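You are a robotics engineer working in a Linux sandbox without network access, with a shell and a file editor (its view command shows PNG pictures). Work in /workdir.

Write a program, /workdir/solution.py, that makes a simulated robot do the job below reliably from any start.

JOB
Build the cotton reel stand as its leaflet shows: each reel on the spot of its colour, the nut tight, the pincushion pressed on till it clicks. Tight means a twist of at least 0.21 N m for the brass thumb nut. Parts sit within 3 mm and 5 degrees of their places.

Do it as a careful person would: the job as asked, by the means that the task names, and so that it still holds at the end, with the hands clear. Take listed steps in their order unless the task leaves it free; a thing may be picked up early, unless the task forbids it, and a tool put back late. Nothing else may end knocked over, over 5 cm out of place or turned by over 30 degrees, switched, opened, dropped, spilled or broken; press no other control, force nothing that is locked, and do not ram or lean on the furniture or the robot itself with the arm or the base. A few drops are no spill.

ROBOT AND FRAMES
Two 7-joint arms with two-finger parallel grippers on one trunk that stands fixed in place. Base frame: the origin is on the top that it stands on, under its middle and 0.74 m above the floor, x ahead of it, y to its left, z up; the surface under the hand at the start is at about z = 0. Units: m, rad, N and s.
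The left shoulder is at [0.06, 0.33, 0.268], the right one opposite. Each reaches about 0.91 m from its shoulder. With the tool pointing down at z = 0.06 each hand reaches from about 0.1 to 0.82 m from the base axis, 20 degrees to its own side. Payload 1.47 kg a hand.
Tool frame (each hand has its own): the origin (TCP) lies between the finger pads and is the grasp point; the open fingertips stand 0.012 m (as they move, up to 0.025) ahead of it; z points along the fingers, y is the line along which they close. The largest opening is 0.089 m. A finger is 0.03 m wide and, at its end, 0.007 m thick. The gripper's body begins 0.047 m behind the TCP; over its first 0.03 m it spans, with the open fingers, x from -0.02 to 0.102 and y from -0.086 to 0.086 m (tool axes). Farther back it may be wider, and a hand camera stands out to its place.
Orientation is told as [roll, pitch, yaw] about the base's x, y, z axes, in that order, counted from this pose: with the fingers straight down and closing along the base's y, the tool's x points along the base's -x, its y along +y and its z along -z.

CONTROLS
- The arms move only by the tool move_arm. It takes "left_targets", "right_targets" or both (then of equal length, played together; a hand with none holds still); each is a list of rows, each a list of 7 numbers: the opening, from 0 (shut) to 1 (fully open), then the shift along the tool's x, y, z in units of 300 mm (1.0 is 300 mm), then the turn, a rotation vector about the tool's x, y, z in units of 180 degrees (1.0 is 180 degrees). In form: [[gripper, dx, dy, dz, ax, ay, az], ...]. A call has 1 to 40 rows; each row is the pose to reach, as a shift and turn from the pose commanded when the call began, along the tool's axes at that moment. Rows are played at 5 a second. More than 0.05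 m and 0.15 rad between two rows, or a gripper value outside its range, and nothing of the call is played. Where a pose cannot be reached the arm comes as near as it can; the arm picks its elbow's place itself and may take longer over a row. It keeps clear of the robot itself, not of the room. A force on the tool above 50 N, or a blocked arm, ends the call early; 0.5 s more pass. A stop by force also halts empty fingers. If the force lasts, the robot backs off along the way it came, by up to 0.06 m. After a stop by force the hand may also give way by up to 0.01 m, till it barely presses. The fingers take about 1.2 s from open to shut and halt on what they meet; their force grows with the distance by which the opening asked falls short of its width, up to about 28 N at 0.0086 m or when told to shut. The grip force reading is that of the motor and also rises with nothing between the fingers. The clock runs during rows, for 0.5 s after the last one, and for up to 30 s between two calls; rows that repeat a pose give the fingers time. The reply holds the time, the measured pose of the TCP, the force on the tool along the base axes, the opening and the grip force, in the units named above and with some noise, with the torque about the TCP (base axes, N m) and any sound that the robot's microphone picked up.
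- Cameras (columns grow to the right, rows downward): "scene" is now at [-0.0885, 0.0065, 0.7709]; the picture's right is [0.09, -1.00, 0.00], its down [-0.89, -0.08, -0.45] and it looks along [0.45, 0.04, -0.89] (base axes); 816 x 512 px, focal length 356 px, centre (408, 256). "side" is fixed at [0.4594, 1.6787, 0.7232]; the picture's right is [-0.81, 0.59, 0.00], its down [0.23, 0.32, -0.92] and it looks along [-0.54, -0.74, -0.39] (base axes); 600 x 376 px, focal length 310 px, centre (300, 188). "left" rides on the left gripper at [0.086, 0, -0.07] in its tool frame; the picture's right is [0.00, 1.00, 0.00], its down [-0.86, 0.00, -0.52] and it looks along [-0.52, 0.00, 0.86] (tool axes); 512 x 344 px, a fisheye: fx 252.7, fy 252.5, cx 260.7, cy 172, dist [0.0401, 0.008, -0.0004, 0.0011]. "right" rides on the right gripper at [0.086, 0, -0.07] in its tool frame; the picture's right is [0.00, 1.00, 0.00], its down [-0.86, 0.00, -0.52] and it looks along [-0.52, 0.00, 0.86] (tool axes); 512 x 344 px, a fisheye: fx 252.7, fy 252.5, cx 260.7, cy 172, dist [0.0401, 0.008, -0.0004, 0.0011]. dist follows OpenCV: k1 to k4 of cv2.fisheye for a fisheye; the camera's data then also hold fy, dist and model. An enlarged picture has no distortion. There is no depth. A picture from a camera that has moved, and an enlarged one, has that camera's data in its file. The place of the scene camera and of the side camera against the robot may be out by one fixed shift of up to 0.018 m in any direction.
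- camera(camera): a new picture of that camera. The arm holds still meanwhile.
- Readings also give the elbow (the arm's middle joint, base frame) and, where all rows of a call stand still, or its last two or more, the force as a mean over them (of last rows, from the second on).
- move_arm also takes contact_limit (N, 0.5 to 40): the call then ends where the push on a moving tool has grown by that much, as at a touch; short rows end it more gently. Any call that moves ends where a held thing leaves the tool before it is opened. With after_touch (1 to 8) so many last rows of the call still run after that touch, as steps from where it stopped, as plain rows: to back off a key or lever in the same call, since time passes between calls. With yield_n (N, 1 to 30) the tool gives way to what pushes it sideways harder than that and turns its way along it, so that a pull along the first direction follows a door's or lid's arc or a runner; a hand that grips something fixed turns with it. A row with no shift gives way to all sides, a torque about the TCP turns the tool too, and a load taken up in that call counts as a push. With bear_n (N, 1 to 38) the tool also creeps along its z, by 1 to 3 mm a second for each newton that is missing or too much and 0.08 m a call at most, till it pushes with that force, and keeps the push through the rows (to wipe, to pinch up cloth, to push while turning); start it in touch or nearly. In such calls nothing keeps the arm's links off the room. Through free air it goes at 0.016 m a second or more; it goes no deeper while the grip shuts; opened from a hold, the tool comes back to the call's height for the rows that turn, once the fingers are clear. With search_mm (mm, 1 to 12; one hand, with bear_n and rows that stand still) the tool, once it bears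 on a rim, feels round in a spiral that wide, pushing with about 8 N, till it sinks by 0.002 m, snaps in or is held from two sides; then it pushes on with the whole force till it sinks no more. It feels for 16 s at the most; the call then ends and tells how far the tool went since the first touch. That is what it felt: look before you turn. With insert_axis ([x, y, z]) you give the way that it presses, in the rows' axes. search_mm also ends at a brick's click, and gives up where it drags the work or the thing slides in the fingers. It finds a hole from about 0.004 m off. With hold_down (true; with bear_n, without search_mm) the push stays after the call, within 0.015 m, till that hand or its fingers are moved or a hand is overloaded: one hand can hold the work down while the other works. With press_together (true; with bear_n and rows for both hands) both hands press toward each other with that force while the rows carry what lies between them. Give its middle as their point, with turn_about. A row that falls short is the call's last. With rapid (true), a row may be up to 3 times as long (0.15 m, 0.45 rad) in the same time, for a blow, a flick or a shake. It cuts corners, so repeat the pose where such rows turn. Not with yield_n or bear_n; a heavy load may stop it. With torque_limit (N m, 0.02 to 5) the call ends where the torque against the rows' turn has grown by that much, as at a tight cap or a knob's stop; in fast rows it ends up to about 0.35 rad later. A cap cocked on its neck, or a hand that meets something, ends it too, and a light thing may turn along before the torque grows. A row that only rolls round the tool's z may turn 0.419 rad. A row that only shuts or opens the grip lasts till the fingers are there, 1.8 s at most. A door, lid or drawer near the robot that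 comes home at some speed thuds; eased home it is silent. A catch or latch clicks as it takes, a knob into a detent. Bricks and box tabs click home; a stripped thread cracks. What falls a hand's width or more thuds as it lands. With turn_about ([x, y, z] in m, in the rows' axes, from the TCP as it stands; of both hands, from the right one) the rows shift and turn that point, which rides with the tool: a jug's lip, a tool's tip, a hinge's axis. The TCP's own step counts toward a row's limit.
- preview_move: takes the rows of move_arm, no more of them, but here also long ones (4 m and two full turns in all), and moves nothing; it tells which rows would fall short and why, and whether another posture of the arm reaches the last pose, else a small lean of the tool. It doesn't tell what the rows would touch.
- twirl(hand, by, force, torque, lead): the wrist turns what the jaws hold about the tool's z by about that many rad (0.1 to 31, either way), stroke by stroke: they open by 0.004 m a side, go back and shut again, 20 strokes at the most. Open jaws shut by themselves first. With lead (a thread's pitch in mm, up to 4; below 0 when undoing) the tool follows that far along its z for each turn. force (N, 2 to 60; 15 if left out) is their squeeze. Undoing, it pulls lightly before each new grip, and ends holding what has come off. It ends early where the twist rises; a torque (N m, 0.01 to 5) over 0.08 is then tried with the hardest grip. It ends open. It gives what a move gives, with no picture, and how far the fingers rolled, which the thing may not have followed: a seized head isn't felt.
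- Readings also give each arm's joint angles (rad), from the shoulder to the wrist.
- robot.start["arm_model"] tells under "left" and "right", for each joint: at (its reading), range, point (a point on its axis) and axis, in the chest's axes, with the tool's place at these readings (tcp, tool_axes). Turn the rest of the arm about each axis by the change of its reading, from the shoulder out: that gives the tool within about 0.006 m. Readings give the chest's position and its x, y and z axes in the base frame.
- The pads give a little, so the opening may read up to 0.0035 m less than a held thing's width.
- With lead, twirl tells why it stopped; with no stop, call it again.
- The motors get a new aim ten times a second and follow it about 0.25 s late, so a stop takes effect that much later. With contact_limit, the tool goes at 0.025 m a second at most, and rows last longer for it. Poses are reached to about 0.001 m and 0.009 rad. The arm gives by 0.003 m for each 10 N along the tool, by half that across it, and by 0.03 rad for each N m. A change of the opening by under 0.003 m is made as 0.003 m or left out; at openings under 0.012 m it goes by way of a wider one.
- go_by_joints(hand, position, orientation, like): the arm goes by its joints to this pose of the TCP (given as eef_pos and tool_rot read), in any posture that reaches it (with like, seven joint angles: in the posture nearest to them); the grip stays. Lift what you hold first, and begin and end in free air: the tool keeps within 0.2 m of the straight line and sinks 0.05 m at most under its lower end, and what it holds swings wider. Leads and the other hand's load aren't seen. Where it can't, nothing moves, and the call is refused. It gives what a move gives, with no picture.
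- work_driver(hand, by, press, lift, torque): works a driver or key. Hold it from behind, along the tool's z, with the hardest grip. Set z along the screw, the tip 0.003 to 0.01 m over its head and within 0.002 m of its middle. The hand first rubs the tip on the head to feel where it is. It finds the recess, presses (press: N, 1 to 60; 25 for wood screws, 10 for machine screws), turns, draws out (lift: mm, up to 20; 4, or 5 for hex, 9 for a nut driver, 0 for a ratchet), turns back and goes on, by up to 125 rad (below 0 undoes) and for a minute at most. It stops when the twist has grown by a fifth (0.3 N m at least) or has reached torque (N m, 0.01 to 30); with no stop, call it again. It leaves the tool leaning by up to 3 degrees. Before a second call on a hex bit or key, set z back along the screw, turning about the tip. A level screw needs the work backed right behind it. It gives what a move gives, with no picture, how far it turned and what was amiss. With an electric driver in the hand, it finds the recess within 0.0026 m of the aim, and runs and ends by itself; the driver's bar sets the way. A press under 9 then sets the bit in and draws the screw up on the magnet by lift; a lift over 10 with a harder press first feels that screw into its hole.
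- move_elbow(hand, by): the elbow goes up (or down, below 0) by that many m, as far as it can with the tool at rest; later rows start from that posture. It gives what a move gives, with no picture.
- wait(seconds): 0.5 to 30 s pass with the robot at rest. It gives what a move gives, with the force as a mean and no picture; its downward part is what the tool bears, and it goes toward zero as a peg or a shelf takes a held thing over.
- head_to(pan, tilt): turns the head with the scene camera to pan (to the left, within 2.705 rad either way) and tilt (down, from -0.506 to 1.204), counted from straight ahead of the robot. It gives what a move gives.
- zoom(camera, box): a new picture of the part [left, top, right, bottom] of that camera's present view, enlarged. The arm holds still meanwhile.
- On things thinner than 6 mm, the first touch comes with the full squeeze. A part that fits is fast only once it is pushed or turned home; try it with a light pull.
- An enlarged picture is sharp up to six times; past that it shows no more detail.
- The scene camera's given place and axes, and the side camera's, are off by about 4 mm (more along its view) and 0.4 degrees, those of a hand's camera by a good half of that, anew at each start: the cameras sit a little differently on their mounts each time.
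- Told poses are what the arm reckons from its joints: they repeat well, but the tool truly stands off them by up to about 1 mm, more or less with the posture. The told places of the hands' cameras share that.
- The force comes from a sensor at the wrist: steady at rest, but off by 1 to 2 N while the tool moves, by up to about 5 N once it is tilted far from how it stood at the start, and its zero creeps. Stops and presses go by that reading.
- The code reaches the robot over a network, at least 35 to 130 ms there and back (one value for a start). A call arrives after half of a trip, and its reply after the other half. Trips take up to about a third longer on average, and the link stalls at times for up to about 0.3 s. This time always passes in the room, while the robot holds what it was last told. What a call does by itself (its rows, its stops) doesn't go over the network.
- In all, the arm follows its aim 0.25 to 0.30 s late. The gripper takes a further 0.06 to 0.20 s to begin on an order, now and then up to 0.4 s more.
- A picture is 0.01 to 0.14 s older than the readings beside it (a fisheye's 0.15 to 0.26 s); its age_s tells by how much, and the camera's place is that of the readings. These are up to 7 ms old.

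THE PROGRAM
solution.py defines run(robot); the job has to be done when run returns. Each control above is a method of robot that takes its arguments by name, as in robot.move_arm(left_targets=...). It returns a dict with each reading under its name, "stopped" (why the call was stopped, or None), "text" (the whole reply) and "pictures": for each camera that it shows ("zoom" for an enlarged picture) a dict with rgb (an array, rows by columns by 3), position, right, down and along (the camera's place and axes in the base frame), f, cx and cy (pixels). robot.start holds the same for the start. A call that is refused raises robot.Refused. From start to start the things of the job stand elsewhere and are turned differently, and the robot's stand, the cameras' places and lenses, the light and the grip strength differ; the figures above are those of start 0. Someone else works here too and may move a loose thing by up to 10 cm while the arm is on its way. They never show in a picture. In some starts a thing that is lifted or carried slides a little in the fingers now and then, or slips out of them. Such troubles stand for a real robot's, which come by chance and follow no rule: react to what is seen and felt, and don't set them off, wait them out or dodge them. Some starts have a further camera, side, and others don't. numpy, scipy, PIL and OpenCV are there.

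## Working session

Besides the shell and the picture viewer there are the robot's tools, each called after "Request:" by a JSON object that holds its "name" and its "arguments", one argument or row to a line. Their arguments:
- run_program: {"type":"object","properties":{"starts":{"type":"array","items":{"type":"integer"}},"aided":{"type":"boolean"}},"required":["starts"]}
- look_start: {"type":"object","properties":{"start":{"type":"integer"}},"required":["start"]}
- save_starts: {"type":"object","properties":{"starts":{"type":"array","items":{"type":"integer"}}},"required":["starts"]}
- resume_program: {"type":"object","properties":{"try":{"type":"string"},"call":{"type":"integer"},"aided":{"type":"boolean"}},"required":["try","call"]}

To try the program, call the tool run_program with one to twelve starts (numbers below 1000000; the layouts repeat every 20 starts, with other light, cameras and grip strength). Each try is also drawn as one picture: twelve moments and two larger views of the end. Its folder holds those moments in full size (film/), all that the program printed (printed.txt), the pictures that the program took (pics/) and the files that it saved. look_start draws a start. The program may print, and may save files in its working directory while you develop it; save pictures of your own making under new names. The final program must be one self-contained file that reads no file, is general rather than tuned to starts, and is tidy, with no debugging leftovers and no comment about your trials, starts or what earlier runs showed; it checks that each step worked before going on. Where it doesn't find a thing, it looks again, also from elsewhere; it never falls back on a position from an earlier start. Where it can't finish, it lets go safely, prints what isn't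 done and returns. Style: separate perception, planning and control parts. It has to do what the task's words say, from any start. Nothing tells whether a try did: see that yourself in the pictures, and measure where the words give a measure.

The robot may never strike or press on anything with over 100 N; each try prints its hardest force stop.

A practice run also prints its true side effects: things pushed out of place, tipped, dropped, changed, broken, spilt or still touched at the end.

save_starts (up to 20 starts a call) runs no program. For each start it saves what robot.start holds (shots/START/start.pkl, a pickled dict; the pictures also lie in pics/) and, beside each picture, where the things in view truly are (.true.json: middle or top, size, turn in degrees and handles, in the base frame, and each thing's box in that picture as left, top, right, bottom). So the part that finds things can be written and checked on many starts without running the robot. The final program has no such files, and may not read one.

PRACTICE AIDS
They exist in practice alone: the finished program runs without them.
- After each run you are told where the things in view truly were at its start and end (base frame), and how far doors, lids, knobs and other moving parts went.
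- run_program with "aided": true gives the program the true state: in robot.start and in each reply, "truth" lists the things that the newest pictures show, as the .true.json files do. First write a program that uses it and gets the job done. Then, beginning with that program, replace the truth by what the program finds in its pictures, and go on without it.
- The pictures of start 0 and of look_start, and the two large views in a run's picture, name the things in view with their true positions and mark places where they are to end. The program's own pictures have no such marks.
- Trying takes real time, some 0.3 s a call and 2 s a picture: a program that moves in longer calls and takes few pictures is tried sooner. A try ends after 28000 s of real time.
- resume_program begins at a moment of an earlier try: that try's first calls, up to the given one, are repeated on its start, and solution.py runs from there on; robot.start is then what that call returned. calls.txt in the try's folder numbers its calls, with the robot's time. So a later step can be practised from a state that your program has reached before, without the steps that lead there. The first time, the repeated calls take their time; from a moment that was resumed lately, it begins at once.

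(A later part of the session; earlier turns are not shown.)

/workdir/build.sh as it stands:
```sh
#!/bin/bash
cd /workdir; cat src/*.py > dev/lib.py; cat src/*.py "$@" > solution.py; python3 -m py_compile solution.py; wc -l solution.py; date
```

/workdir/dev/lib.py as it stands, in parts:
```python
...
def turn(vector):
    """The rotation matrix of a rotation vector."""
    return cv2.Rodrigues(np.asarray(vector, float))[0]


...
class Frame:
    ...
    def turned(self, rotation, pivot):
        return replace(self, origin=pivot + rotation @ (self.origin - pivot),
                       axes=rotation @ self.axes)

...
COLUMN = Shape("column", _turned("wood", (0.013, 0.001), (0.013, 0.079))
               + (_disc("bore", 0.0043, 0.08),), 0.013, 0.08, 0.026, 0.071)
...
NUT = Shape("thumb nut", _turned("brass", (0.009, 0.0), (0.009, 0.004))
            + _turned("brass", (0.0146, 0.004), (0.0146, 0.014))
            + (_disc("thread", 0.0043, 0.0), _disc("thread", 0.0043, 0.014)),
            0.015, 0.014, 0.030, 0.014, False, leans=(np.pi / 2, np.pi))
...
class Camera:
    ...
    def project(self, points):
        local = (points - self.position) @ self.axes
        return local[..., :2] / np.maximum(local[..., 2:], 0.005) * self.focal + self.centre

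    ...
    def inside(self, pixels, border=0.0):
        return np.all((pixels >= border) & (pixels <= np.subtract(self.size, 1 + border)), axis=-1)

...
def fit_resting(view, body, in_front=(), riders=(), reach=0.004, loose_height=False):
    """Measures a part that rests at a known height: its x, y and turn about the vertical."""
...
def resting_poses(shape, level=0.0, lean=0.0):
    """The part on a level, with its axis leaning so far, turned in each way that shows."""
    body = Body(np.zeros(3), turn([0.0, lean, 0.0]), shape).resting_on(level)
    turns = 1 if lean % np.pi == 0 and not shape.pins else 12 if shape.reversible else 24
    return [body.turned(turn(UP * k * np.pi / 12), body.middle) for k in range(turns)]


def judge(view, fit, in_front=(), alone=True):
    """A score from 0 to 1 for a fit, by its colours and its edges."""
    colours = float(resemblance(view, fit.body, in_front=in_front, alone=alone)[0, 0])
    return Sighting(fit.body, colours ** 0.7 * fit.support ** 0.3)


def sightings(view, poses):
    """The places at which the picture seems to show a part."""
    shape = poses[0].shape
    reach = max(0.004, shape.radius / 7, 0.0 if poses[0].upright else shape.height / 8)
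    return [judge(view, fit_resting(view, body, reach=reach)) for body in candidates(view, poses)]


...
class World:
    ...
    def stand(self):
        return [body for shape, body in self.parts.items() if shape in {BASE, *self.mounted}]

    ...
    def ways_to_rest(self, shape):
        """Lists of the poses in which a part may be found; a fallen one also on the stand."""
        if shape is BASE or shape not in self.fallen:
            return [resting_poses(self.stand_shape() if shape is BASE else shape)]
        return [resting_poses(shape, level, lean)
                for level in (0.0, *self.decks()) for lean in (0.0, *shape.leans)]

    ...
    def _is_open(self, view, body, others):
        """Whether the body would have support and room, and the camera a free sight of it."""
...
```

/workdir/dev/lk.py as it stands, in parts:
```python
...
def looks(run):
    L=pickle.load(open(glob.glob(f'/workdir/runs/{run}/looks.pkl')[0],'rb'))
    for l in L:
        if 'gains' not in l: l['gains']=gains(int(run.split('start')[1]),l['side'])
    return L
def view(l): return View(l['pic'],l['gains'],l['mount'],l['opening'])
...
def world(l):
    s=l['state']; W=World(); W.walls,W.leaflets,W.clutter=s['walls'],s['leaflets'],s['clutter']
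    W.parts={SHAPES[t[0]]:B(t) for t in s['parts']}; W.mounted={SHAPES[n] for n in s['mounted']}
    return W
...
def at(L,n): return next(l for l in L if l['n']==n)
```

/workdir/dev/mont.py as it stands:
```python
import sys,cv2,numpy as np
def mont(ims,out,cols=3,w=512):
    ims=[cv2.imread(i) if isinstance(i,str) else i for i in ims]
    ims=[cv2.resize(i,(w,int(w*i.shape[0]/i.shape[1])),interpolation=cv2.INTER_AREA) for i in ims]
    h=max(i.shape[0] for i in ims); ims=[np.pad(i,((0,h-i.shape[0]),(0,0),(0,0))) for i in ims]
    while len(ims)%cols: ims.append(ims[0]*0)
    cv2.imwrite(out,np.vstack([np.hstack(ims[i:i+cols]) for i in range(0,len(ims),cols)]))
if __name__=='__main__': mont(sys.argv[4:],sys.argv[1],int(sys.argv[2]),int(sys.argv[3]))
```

```bash
cd /workdir && awk '/mount column/{f=1} /mount red/{f=0} f' runs/028_start11/trace.txt | cut -c1-260; echo ......; awk '/mount upper/{f=1} f' runs/028_start11/trace.txt | cut -c1-260; cat dev/lk.py dev/t_v.py dev/t_i.py
```

```text
[ 78  131.3] == mount column
[ 84  147.3] grasp left tilt -0.0 yaw -120 [0.4799 0.2307 0.    ]
[ 88  153.1]     measure column sup 0.95 n 102 d [-0.2, -0.2, -0.0] rot [0.0, 0.0, 0.0]
[ 90  154.7]     measure column sup 0.96 n 87 d [0.8, -1.2, 0.0] rot [0.0, 0.0, 0.0]
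[ 93  159.7]   * move_arm {} [0.4383, -0.0089, 0.2981] F [-0.3, -0.2, 0.7] open 0.0325 left joints allow a turn about the tool's z of: [4.887, -1.222] | heard: thud
[ 93  159.7] == DROP column at [0.4732 0.0963 0.215 ] dbase 0.222
[ 94  161.1] !! MISHAP dropped on purpose
[ 98  168.6] == mount column
[ 98  168.6] == search ['column']
[110  177.7]     seen column [534.0, 86.8, 12.0] lean 90 true ([534.0, 85.0, 12.0], 90)
[110  177.7]     seen column [534.0, 86.8, 12.0] lean 90 true ([534.0, 85.0, 12.0], 90)
[122  229.0] grasp right tilt 0.6 yaw -47 [0.5613 0.0576 0.012 ]
[123  229.0] !! MISHAP the column is not where it was
[130  249.9] == mount column
[130  249.9] == search ['column']
[142  259.0]     seen column [534.0, 86.8, 12.0] lean 90 true ([534.0, 85.0, 12.0], 90)
[154  309.6] grasp right tilt 0.6 yaw -47 [0.5614 0.0577 0.012 ]
[155  309.6] !! MISHAP the column is not where it was
[159  328.4] == mount column
[159  328.4] == search ['column']
[171  337.7]     seen column [534.0, 86.8, 12.0] lean 90 true ([534.0, 85.0, 12.0], 90)
[183  388.3] grasp right tilt 0.6 yaw -47 [0.5614 0.0576 0.012 ]
[184  388.3]     seen column [534.6, 86.4, 12.0] lean 90 true ([534.0, 85.0, 12.0], 90)
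[187  402.6]     measure column sup 1.0 n 41 d [2.3, -1.4, -1.5] rot [-0.0, -0.0, -0.2]
[189  404.2]     measure column sup 1.0 n 29 d [1.3, -0.2, -0.9] rot [0.0, -0.0, -0.1]
[196  413.8]     line_up column sup 0.89 n 74 d [3.2, 0.5, 2.2] rot [2.5, 2.5, 0.0]
[196  413.8]     track base sup 1.0 n 50 d [-0.7, -0.6, 0.0] rot [0.0, 0.0, -0.1]
[203  429.6]     confirm column sup 0.62 n 104 d [0.0, 0.7, 0.1] rot [0.0, 0.0, 0.0]
[203  429.6]     judge 0.86
......
[642 1222.7] == mount upper tier
[646 1228.4] grasp right tilt -0.0 yaw -105 [ 0.4    -0.3338  0.    ]
[650 1234.5]     measure upper ti sup 0.73 n 185 d [0.4, 0.0, 0.0] rot [0.0, 0.0, 0.2]
[652 1236.1]     measure upper ti sup 0.78 n 184 d [0.2, -0.8, -0.0] rot [0.0, 0.0, 0.3]
[655 1241.6]   * move_arm {} [0.3871, -0.1281, 0.2641] F [0.8, -0.1, -0.7] open 0.032 right joints allow a turn about the tool's z of: [3.665, -3.491] | heard: thud
[655 1241.6] == DROP upper tier at [ 0.4005 -0.1753  0.2151] dbase 0.0728
[656 1242.8] !! MISHAP dropped on purpose
[660 1249.3] == mount upper tier
[660 1249.3] == search ['upper tier']
[672 1258.3] == sweep upper tier
[678 1288.0]     seen thumb nut [147.6, -471.5, 7.0] lean 0 true ([148.0, -473.0, 7.0], 0)
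[684 1310.0]     seen thumb nut [149.1, -470.5, 7.0] lean 0 true ([148.0, -473.0, 7.0], 0)
[684 1310.0]     seen upper tier [429.7, 414.5, 22.0] lean 0 true ([407.0, -237.0, 36.0], 16)
[687 1322.7] == aside upper tier
[687 1322.7] !! MISHAP the upper tier can't be moved
[687 1322.7] == mount upper tier
[687 1322.7] == search ['upper tier']
[699 1355.6] == sweep upper tier
[718 1413.5] end cpu 765
from sv import *
from mont import mont
def looks(run):
    L=pickle.load(open(glob.glob(f'/workdir/runs/{run}/looks.pkl')[0],'rb'))
    for l in L:
        if 'gains' not in l: l['gains']=gains(int(run.split('start')[1]),l['side'])
    return L
def view(l): return View(l['pic'],l['gains'],l['mount'],l['opening'])
def B(t): return t and Body(t[1],t[2],SHAPES[t[0]])
def world(l):
    s=l['state']; W=World(); W.walls,W.leaflets,W.clutter=s['walls'],s['leaflets'],s['clutter']
    W.parts={SHAPES[t[0]]:B(t) for t in s['parts']}; W.mounted={SHAPES[n] for n in s['mounted']}
    return W
def held(l): return B(l['state']['held'][l['side']=='right'])
def truth(l): return {NAMES[t['name']]:t for t in l['truth'] if t['name'] in NAMES}
def tbody(t): 
    sh=NAMES[t['name']]; return Body(np.array([*t['centre'][:2],t['foot_top_z'][0]]),turn(UP*np.radians(t['yaw'])),sh)
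def bgr(l): return np.ascontiguousarray(l['pic']['rgb'][...,::-1])
def at(L,n): return next(l for l in L if l['n']==n)
from lk import *
import sys
ims=[]
for a in sys.argv[1:]:
    run,n,name=a.split(':'); l=at(looks(run),int(n)); v=view(l); W=world(l)
    sh=next(s for s in SHAPES.values() if name in s.name); b=W.parts[sh]
    im=bgr(l).copy()
    for u in visible_rims(v,b,())[1]: cv2.circle(im,tuple(np.int32(u*16)),16,(0,255,0),-1,shift=4)
    cv2.putText(im,a,(2,14),0,.5,(0,255,255)); ims.append(im)
mont(ims,'/tmp/m.png',3,460)
from lk import *
import sys
ims=[]
for a in sys.argv[1:]:
    run,n=a.split(':'); l=at(looks(run),int(n)); im=bgr(l).copy(); v=view(l); h=held(l)
    if h:
        for u in visible_rims(v,v.tool.carry(h),())[1]: cv2.circle(im,tuple(np.int32(u*16)),16,(0,255,0),-1,shift=4)
    cv2.putText(im,a+' '+l['tag'],(2,14),0,.5,(0,255,255)); ims.append(im)
mont(ims,'/tmp/m.png',3,460)
```

```bash
cd /workdir && ./build.sh dev/log.py && cd dev && python3 t_v.py 028_start4:1008:nut 028_start4:1018:nut 028_start17:882:nut 028_start17:885:nut 028_start17:913:nut 028_start17:940:nut 028_start11:123:column 028_start11:155:column 028_start11:184:column
```

```text
2410 solution.py
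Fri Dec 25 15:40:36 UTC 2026
```

View /tmp/m.png

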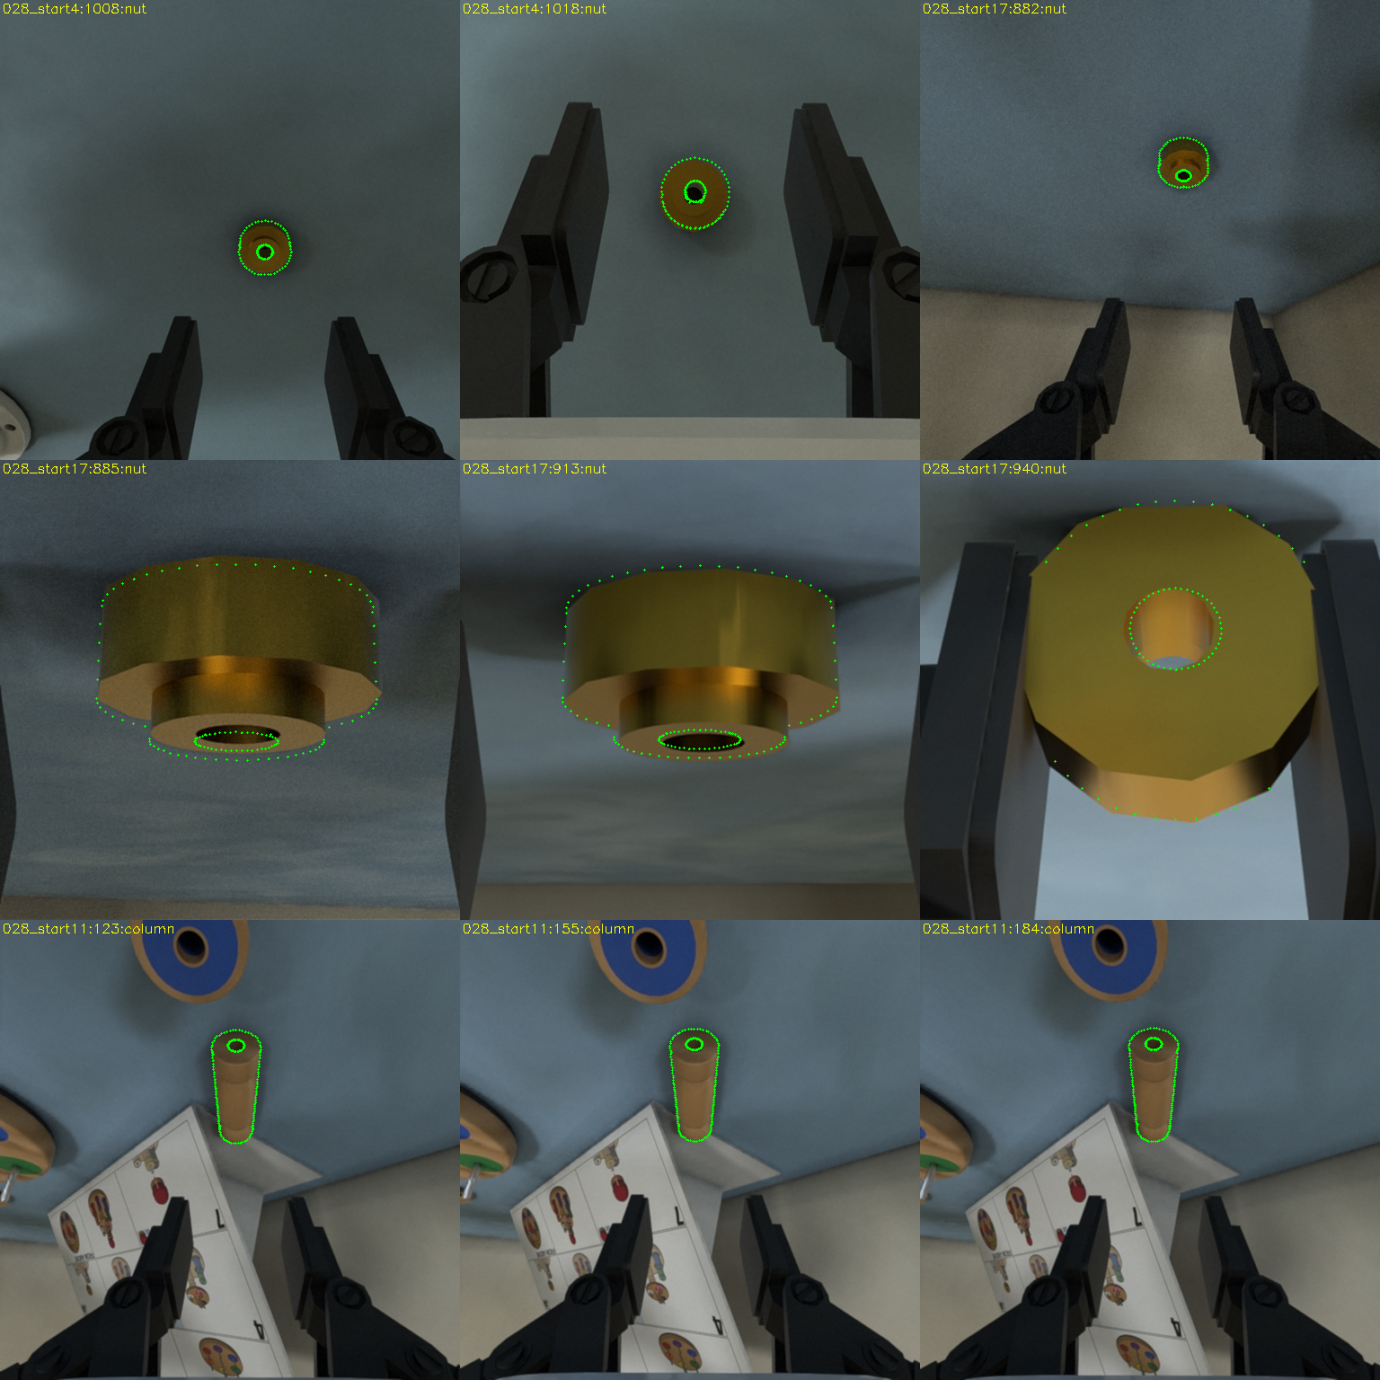

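```bash
cd /workdir/dev && cat > t_q.py <<'EOF'
from lk import *
for run,n,sh in [('028_start4',1008,NUT),('028_start4',1018,NUT),('028_start4',1026,NUT),('028_start17',882,NUT),('028_start17',896,NUT),('028_start17',910,NUT),('028_start17',935,NUT),('028_start11',123,COLUMN),('028_start11',155,COLUMN),('028_start11',184,COLUMN)]:
    l=at(looks(run),n); v=view(l); W=world(l); W.fallen={sh}
    out=[]
    for poses in W.ways_to_rest(sh):
        for b,s in sightings(v,poses):
            if s>0.45: out.append((round(s,2),round(np.degrees(np.arccos(b.axes[2,2]))),np.round(b.middle*1000).tolist(),W._is_open(v,b,W.stand())))
    sight=(W.parts[sh].middle-v.camera.position); sight/=np.linalg.norm(sight)
    print(run,n,'sight z',round(sight[2],2),sorted(out,reverse=True)[:5], W.leaflets if sh is COLUMN else '')
EOF
python3 t_q.py; awk '/mount upper/{f=1} /mount small white/{f=0} f' ../runs/028_start17/trace.txt | cut -c1-260; grep -c DROP ../runs/028_*/trace.txt;  grep DROP ../runs/028_*/trace.txt
```

```text
028_start4 1008 sight z -0.91 [(0.92, 180, [326.0, -473.0, 7.0], True), (0.84, 0, [326.0, -473.0, 7.0], True), (0.73, 90, [329.0, -472.0, 14.0], True), (0.67, 90, [340.0, -464.0, 40.0], False), (0.62, 180, [337.0, -465.0, 33.0], False)] 
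028_start4 1018 sight z -1.0 [(0.95, 180, [325.0, -473.0, 7.0], True), (0.94, 180, [325.0, -473.0, 7.0], True), (0.91, 0, [325.0, -473.0, 7.0], True), (0.9, 0, [325.0, -473.0, 7.0], True), (0.74, 180, [325.0, -473.0, 33.0], False)] 
028_start4 1026 sight z -0.91 [(0.91, 180, [326.0, -473.0, 7.0], True), (0.83, 0, [326.0, -473.0, 7.0], True), (0.72, 90, [341.0, -465.0, 40.0], False), (0.7, 90, [329.0, -472.0, 14.0], True), (0.62, 180, [339.0, -467.0, 33.0], False)] 
028_start17 882 sight z -0.7 [(0.88, 180, [512.0, -255.0, 7.0], True), (0.75, 0, [512.0, -254.0, 7.0], True), (0.67, 90, [509.0, -244.0, 14.0], True), (0.59, 90, [504.0, -224.0, 40.0], False), (0.55, 0, [506.0, -230.0, 33.0], False)] 
028_start17 896 sight z -0.71 [(0.82, 180, [513.0, -254.0, 7.0], True), (0.72, 0, [513.0, -254.0, 7.0], True), (0.68, 90, [511.0, -248.0, 14.0], True), (0.56, 90, [507.0, -222.0, 40.0], False), (0.53, 0, [507.0, -230.0, 33.0], False)] 
028_start17 910 sight z -0.7 [(0.81, 180, [513.0, -256.0, 7.0], True), (0.7, 0, [512.0, -256.0, 7.0], True), (0.64, 90, [501.0, -256.0, 14.0], True), (0.55, 90, [483.0, -252.0, 40.0], False), (0.5, 0, [486.0, -259.0, 33.0], False)] 
028_start17 935 sight z -0.8 [(0.79, 90, [200.0, 119.0, 14.0], True), (0.63, 180, [203.0, 122.0, 7.0], True), (0.63, 90, [416.0, 48.0, 40.0], False), (0.61, 90, [408.0, 48.0, 40.0], False), (0.61, 0, [200.0, 119.0, 7.0], True)] 
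028_start11 123 sight z -0.64 [(0.64, 90, [539.0, -156.0, 38.0], False), (0.58, 90, [522.0, 104.0, 38.0], False), (0.56, 90, [583.0, -312.0, 12.0], False), (0.56, 90, [445.0, -15.0, 38.0], False), (0.56, 90, [442.0, -55.0, 12.0], False)] [array([ 0.51, -0.16,  0.  ]), array([0.535, 0.698, 0.   ])]
028_start11 155 sight z -0.64 [(0.59, 90, [536.0, -157.0, 38.0], False), (0.56, 90, [585.0, -319.0, 12.0], False), (0.56, 90, [523.0, 103.0, 38.0], False), (0.53, 90, [441.0, -7.0, 38.0], False), (0.52, 90, [446.0, -71.0, 12.0], False)] [array([ 0.51, -0.16,  0.  ]), array([0.535, 0.698, 0.   ])]
028_start11 184 sight z -0.64 [(0.93, 90, [535.0, 86.0, 12.0], True), (0.6, 90, [536.0, -157.0, 38.0], False), (0.59, 90, [522.0, 104.0, 38.0], False), (0.57, 90, [584.0, -313.0, 12.0], False), (0.55, 90, [446.0, -18.0, 38.0], False)] [array([ 0.51, -0.16,  0.  ]), array([0.535, 0.698, 0.   ])]
[556  972.6] == mount upper tier
[559  983.9] grasp right tilt -0.3 yaw 90 [ 0.1282 -0.1545  0.    ]
[563  989.1]     measure upper ti sup 0.99 n 175 d [-0.1, 0.3, -0.0] rot [0.0, 0.0, 0.1]
[565  990.8]     measure upper ti sup 0.98 n 169 d [0.1, 0.4, 0.0] rot [0.0, 0.0, 0.3]
[568  995.5]   * move_arm {} [0.2364, -0.0922, 0.2646] F [-2.4, -0.1, -0.4] open 0.0319 right joints allow a turn about the tool's z of: [2.269, -6.109] | heard: thud
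[568  995.5] == DROP upper tier at [ 0.1839 -0.1278  0.215 ] dbase 0.288
[569  996.9] !! MISHAP dropped on purpose
[572 1003.4] == mount upper tier
[572 1003.4] == search ['upper tier']
[584 1011.8]     seen upper tier [148.9, -144.0, 22.0] lean 0 true ([150.0, -144.0, 22.0], 0)
[593 1054.5] grasp right tilt -0.3 yaw 105 [ 0.1489 -0.144   0.    ]
[594 1054.5]     seen upper tier [149.8, -143.7, 22.0] lean 0 true ([150.0, -144.0, 22.0], 0)
[597 1060.1]     measure upper ti sup 0.98 n 174 d [0.4, 0.2, 0.1] rot [0.0, 0.0, 0.1]
[599 1061.7]     measure upper ti sup 0.97 n 171 d [0.1, -0.1, 0.0] rot [0.0, 0.0, 0.1]
[609 1076.3]     line_up upper ti sup 0.45 n 173 d [-0.4, 0.0, 3.1] rot [0.8, 0.5, 9.2]
[609 1076.3]     track base sup 0.82 n 507 d [0.5, 0.5, 0.0] rot [0.0, 0.0, 0.4]
[611 1082.2]   * move_arm {'contact_limit': 10.0} [0.4087, 0.053, 0.1653] F [-1.5, -0.2, 0.4] open 0.0221 right joints allow a turn about the tool's z of: [4.712, -1.396] | stopped in row 7 (right hand): the force on the tool changed by as much as was asked; t
[614 1084.8]     confirm upper ti sup 0.92 n 232 d [-0.5, 0.5, -0.2] rot [0.0, 0.0, 3.9]
[614 1084.8]     judge 0.91
[623 1103.0]     track base sup 0.67 n 627 d [-0.1, -0.2, 0.0] rot [0.0, 0.0, -0.4]
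[630 1112.8]     track upper ti sup 0.81 n 238 d [-0.0, -1.1, 0.0] rot [0.0, 0.0, 1.1]
[633 1119.5] == squared 0.0198
../runs/028_start11/trace.txt:8
../runs/028_start17/trace.txt:11
../runs/028_start4/trace.txt:13
../runs/028_start11/trace.txt:[ 93  159.7] == DROP column at [0.4732 0.0963 0.215 ] dbase 0.222
../runs/028_start11/trace.txt:[221  456.0] == DROP red reel at [0.3841 0.0273 0.128 ] dbase 0.1334
../runs/028_start11/trace.txt:[296  587.1] == DROP orange reel at [0.2139 0.0705 0.203 ] dbase 0.2409
../runs/028_start11/trace.txt:[370  717.7] == DROP yellow reel at [ 0.16  -0.04   0.091] dbase 0.228
../runs/028_start11/trace.txt:[445  857.3] == DROP green reel at [ 0.1903 -0.0203  0.203 ] dbase 0.2078
../runs/028_start11/trace.txt:[522 1027.5] == DROP blue reel at [0.4567 0.15   0.103 ] dbase 0.2689
../runs/028_start11/trace.txt:[585 1126.9] == DROP purple reel at [0.3574 0.0585 0.103 ] dbase 0.1668
../runs/028_start11/trace.txt:[655 1241.6] == DROP upper tier at [ 0.4005 -0.1753  0.2151] dbase 0.0728
../runs/028_start17/trace.txt:[121  197.8] == DROP red reel at [0.3841 0.1498 0.103 ] dbase 0.1008
../runs/028_start17/trace.txt:[194  325.9] == DROP orange reel at [0.5876 0.3521 0.203 ] dbase 0.3494
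../runs/028_start17/trace.txt:[285  497.9] == DROP yellow reel at [0.3926 0.36   0.203 ] dbase 0.3073
../runs/028_start17/trace.txt:[376  645.8] == DROP green reel at [ 0.4135 -0.0123  0.203 ] dbase 0.0632
../runs/028_start17/trace.txt:[433  758.8] == DROP blue reel at [0.4349 0.0531 0.203 ] dbase 0.0268
../runs/028_start17/trace.txt:[512  892.7] == DROP purple reel at [0.4798 0.3106 0.103 ] dbase 0.2675
../runs/028_start17/trace.txt:[568  995.5] == DROP upper tier at [ 0.1839 -0.1278  0.215 ] dbase 0.288
../runs/028_start17/trace.txt:[651 1144.8] == DROP small white reel at [0.2386 0.0517 0.1898] dbase 0.1706
../runs/028_start17/trace.txt:[721 1294.4] == DROP small black reel at [ 0.2728 -0.0625  0.1895] dbase 0.1779
../runs/028_start17/trace.txt:[787 1433.4] == DROP small pink reel at [0.2547 0.1399 0.2616] dbase 0.1651
../runs/028_start17/trace.txt:[853 1567.1] == DROP thumb nut at [ 0.3868 -0.2617  0.2149] dbase 0.3144
../runs/028_start4/trace.txt:[ 64  113.9] == DROP column at [0.2461 0.1451 0.2153] dbase 0.3206
../runs/028_start4/trace.txt:[135  244.4] == DROP red reel at [0.4038 0.1606 0.153 ] dbase 0.2862
../runs/028_start4/trace.txt:[204  361.3] == DROP orange reel at [0.2539 0.0288 0.103 ] dbase 0.2244
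../runs/028_start4/trace.txt:[275  479.1] == DROP yellow reel at [0.4577 0.0117 0.103 ] dbase 0.1415
../runs/028_start4/trace.txt:[352  635.3] == DROP green reel at [0.1282 0.1988 0.1148] dbase 0.4348
../runs/028_start4/trace.txt:[449  811.8] == DROP blue reel at [ 0.3864 -0.1819  0.1613] dbase 0.0623
../runs/028_start4/trace.txt:[481  856.0] == DROP purple reel at [ 0.2865 -0.089   0.203 ] dbase 0.1367
../runs/028_start4/trace.txt:[551  966.0] == DROP upper tier at [ 0.2588 -0.0703  0.215 ] dbase 0.168
../runs/028_start4/trace.txt:[649 1133.1] == DROP small white reel at [ 0.2135 -0.4544  0.1903] dbase 0.3892
../runs/028_start4/trace.txt:[740 1338.2] == DROP small black reel at [ 0.3816 -0.1341  0.1905] dbase 0.0376
../runs/028_start4/trace.txt:[825 1487.0] == DROP small pink reel at [ 0.4155 -0.1828  0.19  ] dbase 0.0588
../runs/028_start4/trace.txt:[873 1585.5] == DROP pincushion at [ 0.4483 -0.2511  0.1654] dbase 0.129
../runs/028_start4/trace.txt:[982 1844.0] == DROP thumb nut at [ 0.3686 -0.4362  0.2152] dbase 0.3152
```

```bash
cd /workdir/dev && cat t_job.py | head -60; cat > t_q.py <<'EOF'
from lk import *
import glob, os
res=[]
for run in sorted(os.path.basename(os.path.dirname(p)) for p in glob.glob('/workdir/runs/02[5678]*/looks.pkl')):
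    L=looks(run)
    for l in L:
        if l['tag']!='grasp': continue
        W=world(l)
        if NUT in W.mounted or NUT not in W.parts: continue
        v=view(l); b=W.parts[NUT]
        if not v.camera.inside(v.camera.project(b.middle),30) or np.linalg.norm(b.middle-v.camera.position)>0.3: continue
        sc=[]
        for lean in (0.0,np.pi):
            ss=[s for bb,s in sightings(v,resting_poses(NUT,0.0,lean)) if np.linalg.norm(bb.middle-b.middle)<0.01]
            sc.append(max(ss,default=0))
        sight=(b.middle-v.camera.position); d=np.linalg.norm(sight)
        print(run,l['n'],'noted',round(b.axes[2,2]),'sight',round(sight[2]/d,2),'d',round(d,2),np.round(sc,2),round(sc[0]-sc[1],2))
EOF
python3 t_q.py
```

```text
from t_feas import *
from types import SimpleNamespace as NS
def job_of(st,W):
    ch,po=parked(st,W); j=Job.__new__(Job); j.world=W
    class A:
        def __init__(s,k): s.side=k; s.chain=ch[k]; s.posture=po[k]; s.held=None; s.refused=[]; s.calibrated=True
    j.arms=[A(k) for k in ch]
    for a in j.arms: a.calibrated=a.chain.reach(W.parts[BASE].origin)<BUILDING_REACH or a is j.arms_by_ease()[0]
    return j
if __name__=='__main__':
  for s in map(int,sys.argv[1:]):
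    st,W=world_of(s); j=job_of(st,W); out=[]; t0=time.time()
    hem=[sh.name for sh in LOOSE_PARTS if j.will_be_hemmed_in(sh)]; t1=time.time()
    for sh in LOOSE_PARTS:
        F=W.at_turn_of(sh); p=j.plan_fetch(F,sh,partial(to_seat,F)); name=sh.name.replace(' reel','').replace('small ','s').replace('upper ','').replace('thumb ','')[:3]
        tilt=p and np.arcsin(p[1].target.axes[2,0])
        out.append(f"{name}:{p[0].side[0]}{p[1].cost:.1f}"+(f"/t{tilt:.1f}" if abs(tilt)>.01 else '') if p else name+':RELAY')
    F=W.at_turn_of(CUSHION); F.parts[NUT]=F.parts[NUT].at_height(THREAD_START); ok=[]
    for b in (F.parts[NUT],F.parts[SMALL_REELS['white']]):
        g=b.origin[2]+b.shape.grip_height; h=max(b.origin[2]+b.shape.height,entry_height(b.shape))+.035
        ok.append([a.side[0] for a in j.builders() if next(Planner(a.chain,j.obstacles(a,None,F),b.shape.grip_width+.008).ways(a.posture,a.posture.tool,[Target(tool_pose(b.at_height(g).origin,y),0,h-g) for y in YAWS]),None)])
    print(s,' '.join(out),'HEM',hem,ok,round(t1-t0),round(time.time()-t1),flush=True)
025_start60 455 noted 1 sight -0.9 d 0.2 [0.89 0.78] 0.11
025_start61 83 noted 1 sight -0.67 d 0.29 [0.91 0.82] 0.09
025_start61 136 noted 1 sight -0.7 d 0.28 [0.91 0.79] 0.12
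025_start61 220 noted 1 sight -0.76 d 0.28 [0 0] 0
025_start61 377 noted 1 sight -0.9 d 0.2 [0.9  0.83] 0.07
025_start62 291 noted 1 sight -0.97 d 0.19 [0.86 0.85] 0.01
025_start62 372 noted 1 sight -0.9 d 0.2 [0.9  0.82] 0.08
025_start63 374 noted 1 sight -0.8 d 0.26 [0. 0.] 0.0
025_start63 452 noted 1 sight -0.96 d 0.22 [0.86 0.83] 0.03
025_start63 488 noted 1 sight -0.9 d 0.2 [0.9 0.8] 0.11
025_start64 295 noted 1 sight -0.8 d 0.26 [0.86 0.83] 0.03
025_start64 370 noted 1 sight -0.9 d 0.2 [0.85 0.81] 0.04
026_start65 285 noted 1 sight -0.98 d 0.21 [0.83 0.86] -0.03
026_start65 402 noted 1 sight -0.9 d 0.2 [0.88 0.87] 0.01
026_start66 79 noted 1 sight -0.82 d 0.29 [0.91 0.79] 0.12
026_start67 277 noted 1 sight -0.74 d 0.28 [0 0] 0
026_start67 323 noted 1 sight -0.75 d 0.25 [0.92 0.83] 0.09
026_start67 350 noted 1 sight -0.93 d 0.22 [0.88 0.79] 0.08
026_start67 383 noted 1 sight -0.9 d 0.2 [0.89 0.81] 0.08
026_start68 350 noted 1 sight -0.78 d 0.24 [0.94 0.85] 0.08
026_start68 401 noted 1 sight -0.9 d 0.2 [0.92 0.79] 0.13
026_start69 251 noted 1 sight -0.86 d 0.22 [0.85 0.82] 0.03
026_start69 277 noted 1 sight -0.72 d 0.29 [0.36 0.36] 0.0
026_start69 352 noted 1 sight -0.94 d 0.19 [0.8  0.81] -0.01
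026_start69 412 noted 1 sight -0.91 d 0.2 [0.82 0.81] 0.01
027_start70 484 noted 1 sight -0.9 d 0.2 [0.92 0.79] 0.13
027_start71 417 noted 1 sight -0.99 d 0.22 [0.84 0.89] -0.05
027_start72 115 noted 1 sight -0.82 d 0.26 [0.56 0.57] -0.01
027_start72 175 noted 1 sight -0.91 d 0.21 [0 0] 0
027_start72 205 noted 1 sight -0.78 d 0.27 [0 0] 0
027_start72 402 noted 1 sight -0.91 d 0.2 [0 0] 0
027_start72 428 noted 1 sight -0.91 d 0.2 [0.88 0.8 ] 0.08
027_start73 237 noted 1 sight -0.78 d 0.25 [0.86 0.8 ] 0.06
027_start73 366 noted 1 sight -0.9 d 0.2 [0.89 0.8 ] 0.09
027_start86 79 noted 1 sight -0.82 d 0.29 [0.93 0.81] 0.12
027_start86 337 noted 1 sight -0.89 d 0.2 [0.92 0.77] 0.16
027_start86 391 noted 1 sight -0.9 d 0.2 [0.91 0.8 ] 0.1
028_start17 845 noted 1 sight -0.9 d 0.2 [0.89 0.8 ] 0.09
028_start17 882 noted -1 sight -0.7 d 0.18 [0.75 0.88] -0.13
028_start17 896 noted -1 sight -0.71 d 0.18 [0.72 0.82] -0.11
028_start17 910 noted -1 sight -0.7 d 0.18 [0.7  0.81] -0.1
028_start17 935 noted 0 sight -0.8 d 0.18 [0.61 0.63] -0.02
028_start4 641 noted 1 sight -0.86 d 0.24 [0.93 0.78] 0.15
028_start4 784 noted 1 sight -0.48 d 0.26 [0.86 0.83] 0.04
028_start4 974 noted 1 sight -0.91 d 0.2 [0.9  0.82] 0.08
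028_start4 1008 noted 1 sight -0.91 d 0.2 [0.84 0.92] -0.08
028_start4 1018 noted -1 sight -1.0 d 0.22 [0.91 0.95] -0.04
028_start4 1026 noted 1 sight -0.91 d 0.2 [0.83 0.91] -0.08
```

```bash
cd /workdir/dev && cat > t_q.py <<'EOF'
from lk import *
import glob, os
for run in sorted(os.path.basename(os.path.dirname(p)) for p in glob.glob('/workdir/runs/02[25678]*/looks.pkl')):
    L=looks(run)
    for l in L:
        if l['tag']!='measure_between_fingers': continue
        W=world(l)
        if NUT in W.mounted or NUT not in W.parts: continue
        v=view(l); b=W.parts[NUT]
        if np.linalg.norm(b.middle-v.tool.origin)>0.04: continue
        out=[]
        for bb in (b,b.turned(turn(b.axes[:,0]*np.pi),b.middle)):
            for lh in (False,True):
                f=fit_resting(v,bb,loose_height=lh); out.append((round(f.support,2),round(judge(v,f).score,2),np.round((f.body.origin-bb.origin)*1000,1).tolist()))
        sight=(b.middle-v.camera.position); d=np.linalg.norm(sight)
        print(run,l['n'],'noted',round(b.axes[2,2]),'sight',round(sight[2]/d,2),'open',round(l['opening'],3),out[0],out[1],'| flipped',out[2][:2])
EOF
python3 t_q.py
```

```text
022_start29 877 noted 1 sight -0.73 open 0.046 (0.91, 0.91, [0.1, -0.2, 0.0]) (0.91, 0.91, [-0.1, 0.2, -0.5]) | flipped (0.49, 0.64)
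022_start29 879 noted 1 sight -0.73 open 0.029 (0.93, 0.93, [-0.2, -0.6, 0.0]) (0.93, 0.93, [-0.4, -0.3, -0.4]) | flipped (0.57, 0.63)
022_start32 859 noted 1 sight -0.72 open 0.046 (0.91, 0.92, [-0.7, -1.1, 0.0]) (0.91, 0.92, [0.3, -0.1, -1.4]) | flipped (0.55, 0.66)
022_start32 861 noted 1 sight -0.72 open 0.03 (0.95, 0.94, [-1.2, 0.4, 0.0]) (0.94, 0.93, [-0.7, 0.8, -0.7]) | flipped (0.58, 0.62)
022_start32 893 noted 1 sight -0.3 open 0.046 (0.35, 0.58, [6.3, -4.3, 0.0]) (0.36, 0.59, [4.5, -2.9, -0.8]) | flipped (0.44, 0.64)
022_start32 903 noted 1 sight -0.72 open 0.046 (0.43, 0.56, [1.5, -0.3, 0.0]) (0.4, 0.48, [-13.7, 7.7, -16.1]) | flipped (0.67, 0.7)
022_start32 913 noted 1 sight -0.72 open 0.046 (0.48, 0.59, [1.1, -0.2, 0.0]) (0.4, 0.49, [-15.6, 8.5, -17.5]) | flipped (0.72, 0.73)
022_start32 915 noted 1 sight -0.72 open 0.03 (0.55, 0.59, [0.6, -0.2, 0.0]) (0.56, 0.55, [-3.2, 1.8, -4.1]) | flipped (0.75, 0.74)
025_start60 458 noted 1 sight -0.73 open 0.046 (0.88, 0.91, [-0.0, -0.5, 0.0]) (0.88, 0.91, [-0.1, -0.7, -0.2]) | flipped (0.57, 0.66)
025_start60 460 noted 1 sight -0.73 open 0.028 (0.95, 0.94, [-0.2, -0.5, 0.0]) (0.94, 0.93, [-0.4, -0.9, -0.5]) | flipped (0.66, 0.64)
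025_start61 380 noted 1 sight -0.73 open 0.046 (0.78, 0.77, [0.5, -0.1, 0.0]) (0.78, 0.77, [0.4, 0.3, -0.4]) | flipped (0.48, 0.63)
025_start61 382 noted 1 sight -0.73 open 0.03 (0.84, 0.81, [-0.6, -0.2, 0.0]) (0.84, 0.81, [-0.6, -0.1, -0.1]) | flipped (0.52, 0.64)
025_start62 375 noted 1 sight -0.71 open 0.046 (0.94, 0.94, [0.1, 0.4, 0.0]) (0.93, 0.94, [-0.5, 0.4, -0.6]) | flipped (0.53, 0.66)
025_start62 377 noted 1 sight -0.71 open 0.03 (0.94, 0.94, [0.0, -0.2, 0.0]) (0.95, 0.94, [-0.3, -0.2, -0.3]) | flipped (0.6, 0.63)
025_start63 455 noted 1 sight -0.88 open 0.046 (0.78, 0.89, [0.1, 0.8, 0.0]) (0.79, 0.9, [0.1, 0.2, -1.0]) | flipped (0.57, 0.72)
025_start63 457 noted 1 sight -0.88 open 0.028 (0.79, 0.89, [-0.0, 1.9, 0.0]) (0.79, 0.89, [-0.0, 1.2, -1.1]) | flipped (0.59, 0.68)
025_start63 491 noted 1 sight -0.73 open 0.046 (0.9, 0.92, [-0.1, 0.4, 0.0]) (0.9, 0.92, [-0.1, -0.1, -0.5]) | flipped (0.51, 0.65)
025_start63 493 noted 1 sight -0.73 open 0.029 (0.95, 0.95, [-0.4, 0.5, 0.0]) (0.94, 0.95, [-0.4, -0.1, -0.5]) | flipped (0.59, 0.63)
025_start64 373 noted 1 sight -0.73 open 0.046 (0.89, 0.9, [-0.1, 0.4, 0.0]) (0.9, 0.9, [-0.1, -0.0, 0.4]) | flipped (0.47, 0.64)
025_start64 375 noted 1 sight -0.73 open 0.029 (0.93, 0.91, [0.2, 0.2, 0.0]) (0.93, 0.91, [0.2, -0.2, 0.5]) | flipped (0.56, 0.65)
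026_start65 405 noted 1 sight -0.71 open 0.046 (0.9, 0.92, [0.1, -0.1, 0.0]) (0.9, 0.92, [0.1, 0.2, -0.3]) | flipped (0.49, 0.65)
026_start65 407 noted 1 sight -0.71 open 0.028 (0.98, 0.96, [-0.1, 0.2, 0.0]) (0.97, 0.96, [-0.0, 0.4, -0.3]) | flipped (0.6, 0.64)
026_start67 386 noted 1 sight -0.73 open 0.046 (0.92, 0.93, [-0.2, 0.3, 0.0]) (0.92, 0.93, [-0.6, 0.1, -0.4]) | flipped (0.54, 0.66)
026_start67 388 noted 1 sight -0.73 open 0.029 (0.96, 0.95, [0.1, -0.5, 0.0]) (0.96, 0.94, [-0.3, -0.8, -0.5]) | flipped (0.61, 0.64)
026_start68 404 noted 1 sight -0.72 open 0.046 (0.9, 0.93, [0.3, -0.2, 0.0]) (0.9, 0.93, [0.3, 0.2, 0.4]) | flipped (0.51, 0.65)
026_start68 406 noted 1 sight -0.72 open 0.029 (0.96, 0.96, [-0.1, 0.2, 0.0]) (0.96, 0.96, [-0.1, 0.2, -0.0]) | flipped (0.62, 0.64)
026_start69 415 noted 1 sight -0.73 open 0.045 (0.9, 0.93, [-0.5, 0.3, 0.0]) (0.9, 0.93, [-0.6, 0.1, -0.2]) | flipped (0.51, 0.65)
026_start69 417 noted 1 sight -0.73 open 0.029 (0.94, 0.96, [-0.4, 0.4, 0.0]) (0.94, 0.95, [-0.5, 0.0, -0.4]) | flipped (0.58, 0.64)
027_start70 487 noted 1 sight -0.72 open 0.046 (0.9, 0.91, [-0.1, 0.8, 0.0]) (0.9, 0.91, [-0.2, 0.4, -0.4]) | flipped (0.59, 0.66)
027_start70 489 noted 1 sight -0.72 open 0.03 (0.94, 0.93, [0.6, 0.1, 0.0]) (0.94, 0.93, [0.5, -0.1, -0.2]) | flipped (0.66, 0.64)
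027_start71 420 noted 1 sight -0.97 open 0.046 (0.88, 0.95, [-0.6, -0.5, 0.0]) (0.88, 0.95, [-0.3, -0.4, -1.2]) | flipped (0.75, 0.85)
027_start71 422 noted 1 sight -0.97 open 0.029 (0.87, 0.95, [-1.2, 0.4, 0.0]) (0.87, 0.95, [-0.8, 0.5, -1.5]) | flipped (0.74, 0.83)
027_start72 178 noted 1 sight -0.76 open 0.048 (0.32, 0.55, [0.3, -1.3, 0.0]) (0.31, 0.55, [-0.2, -1.0, -0.9]) | flipped (0.28, 0.52)
027_start72 180 noted 1 sight -0.76 open 0.032 (0.3, 0.51, [0.2, -1.5, 0.0]) (0.29, 0.52, [3.5, -3.0, 5.4]) | flipped (0.23, 0.44)
027_start72 431 noted 1 sight -0.75 open 0.046 (0.92, 0.93, [-0.3, -0.2, 0.0]) (0.92, 0.93, [-0.2, 0.0, -0.2]) | flipped (0.54, 0.67)
027_start72 433 noted 1 sight -0.74 open 0.03 (0.95, 0.93, [-0.5, 0.1, 0.0]) (0.95, 0.94, [-0.4, 0.3, -0.2]) | flipped (0.62, 0.64)
027_start73 369 noted 1 sight -0.71 open 0.045 (0.8, 0.8, [0.9, -0.4, 0.0]) (0.8, 0.8, [0.9, 0.4, -0.8]) | flipped (0.51, 0.67)
027_start73 371 noted 1 sight -0.71 open 0.03 (0.81, 0.81, [0.2, -0.5, 0.0]) (0.81, 0.8, [0.2, 0.1, -0.6]) | flipped (0.55, 0.68)
027_start86 394 noted 1 sight -0.72 open 0.046 (0.9, 0.91, [-0.3, -0.1, 0.0]) (0.9, 0.91, [-0.2, -0.2, 0.1]) | flipped (0.49, 0.65)
027_start86 396 noted 1 sight -0.72 open 0.028 (0.97, 0.95, [-0.6, -0.1, 0.0]) (0.97, 0.95, [-0.5, -0.3, 0.3]) | flipped (0.59, 0.64)
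028_start17 848 noted 1 sight -0.72 open 0.046 (0.86, 0.9, [-0.5, 0.2, 0.0]) (0.86, 0.9, [-0.5, 0.2, 0.0]) | flipped (0.57, 0.65)
028_start17 850 noted 1 sight -0.72 open 0.028 (0.91, 0.92, [-0.4, 0.3, 0.0]) (0.91, 0.92, [-0.4, 0.3, -0.0]) | flipped (0.7, 0.64)
028_start17 885 noted -1 sight -0.27 open 0.046 (0.31, 0.58, [-4.1, 7.2, 0.0]) (0.51, 0.71, [2.2, -9.0, -4.4]) | flipped (0.47, 0.66)
028_start17 899 noted -1 sight -0.27 open 0.046 (0.32, 0.59, [-1.4, 7.4, 0.0]) (0.5, 0.71, [1.1, -9.9, -4.4]) | flipped (0.47, 0.67)
028_start17 913 noted -1 sight -0.27 open 0.046 (0.7, 0.77, [1.4, 0.4, 0.0]) (0.47, 0.68, [9.9, 1.0, -3.4]) | flipped (0.43, 0.64)
028_start17 915 noted -1 sight -0.27 open 0.028 (0.74, 0.78, [-1.4, -0.2, 0.0]) (0.46, 0.67, [9.1, 0.1, -4.0]) | flipped (0.44, 0.64)
028_start17 938 noted 0 sight -0.46 open 0.046 (0.67, 0.72, [-0.7, 0.4, 0.0]) (0.7, 0.73, [0.1, 1.0, -0.5]) | flipped (0.46, 0.65)
028_start17 940 noted 0 sight -0.46 open 0.028 (0.69, 0.74, [0.1, -0.2, 0.0]) (0.69, 0.74, [0.3, -0.2, -0.1]) | flipped (0.39, 0.62)
028_start4 977 noted 1 sight -0.74 open 0.046 (0.9, 0.92, [0.4, -0.7, 0.0]) (0.9, 0.92, [0.3, -0.7, -0.1]) | flipped (0.52, 0.65)
028_start4 979 noted 1 sight -0.74 open 0.03 (0.9, 0.92, [-0.7, 0.3, 0.0]) (0.9, 0.92, [-0.6, 0.4, 0.1]) | flipped (0.59, 0.63)
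```

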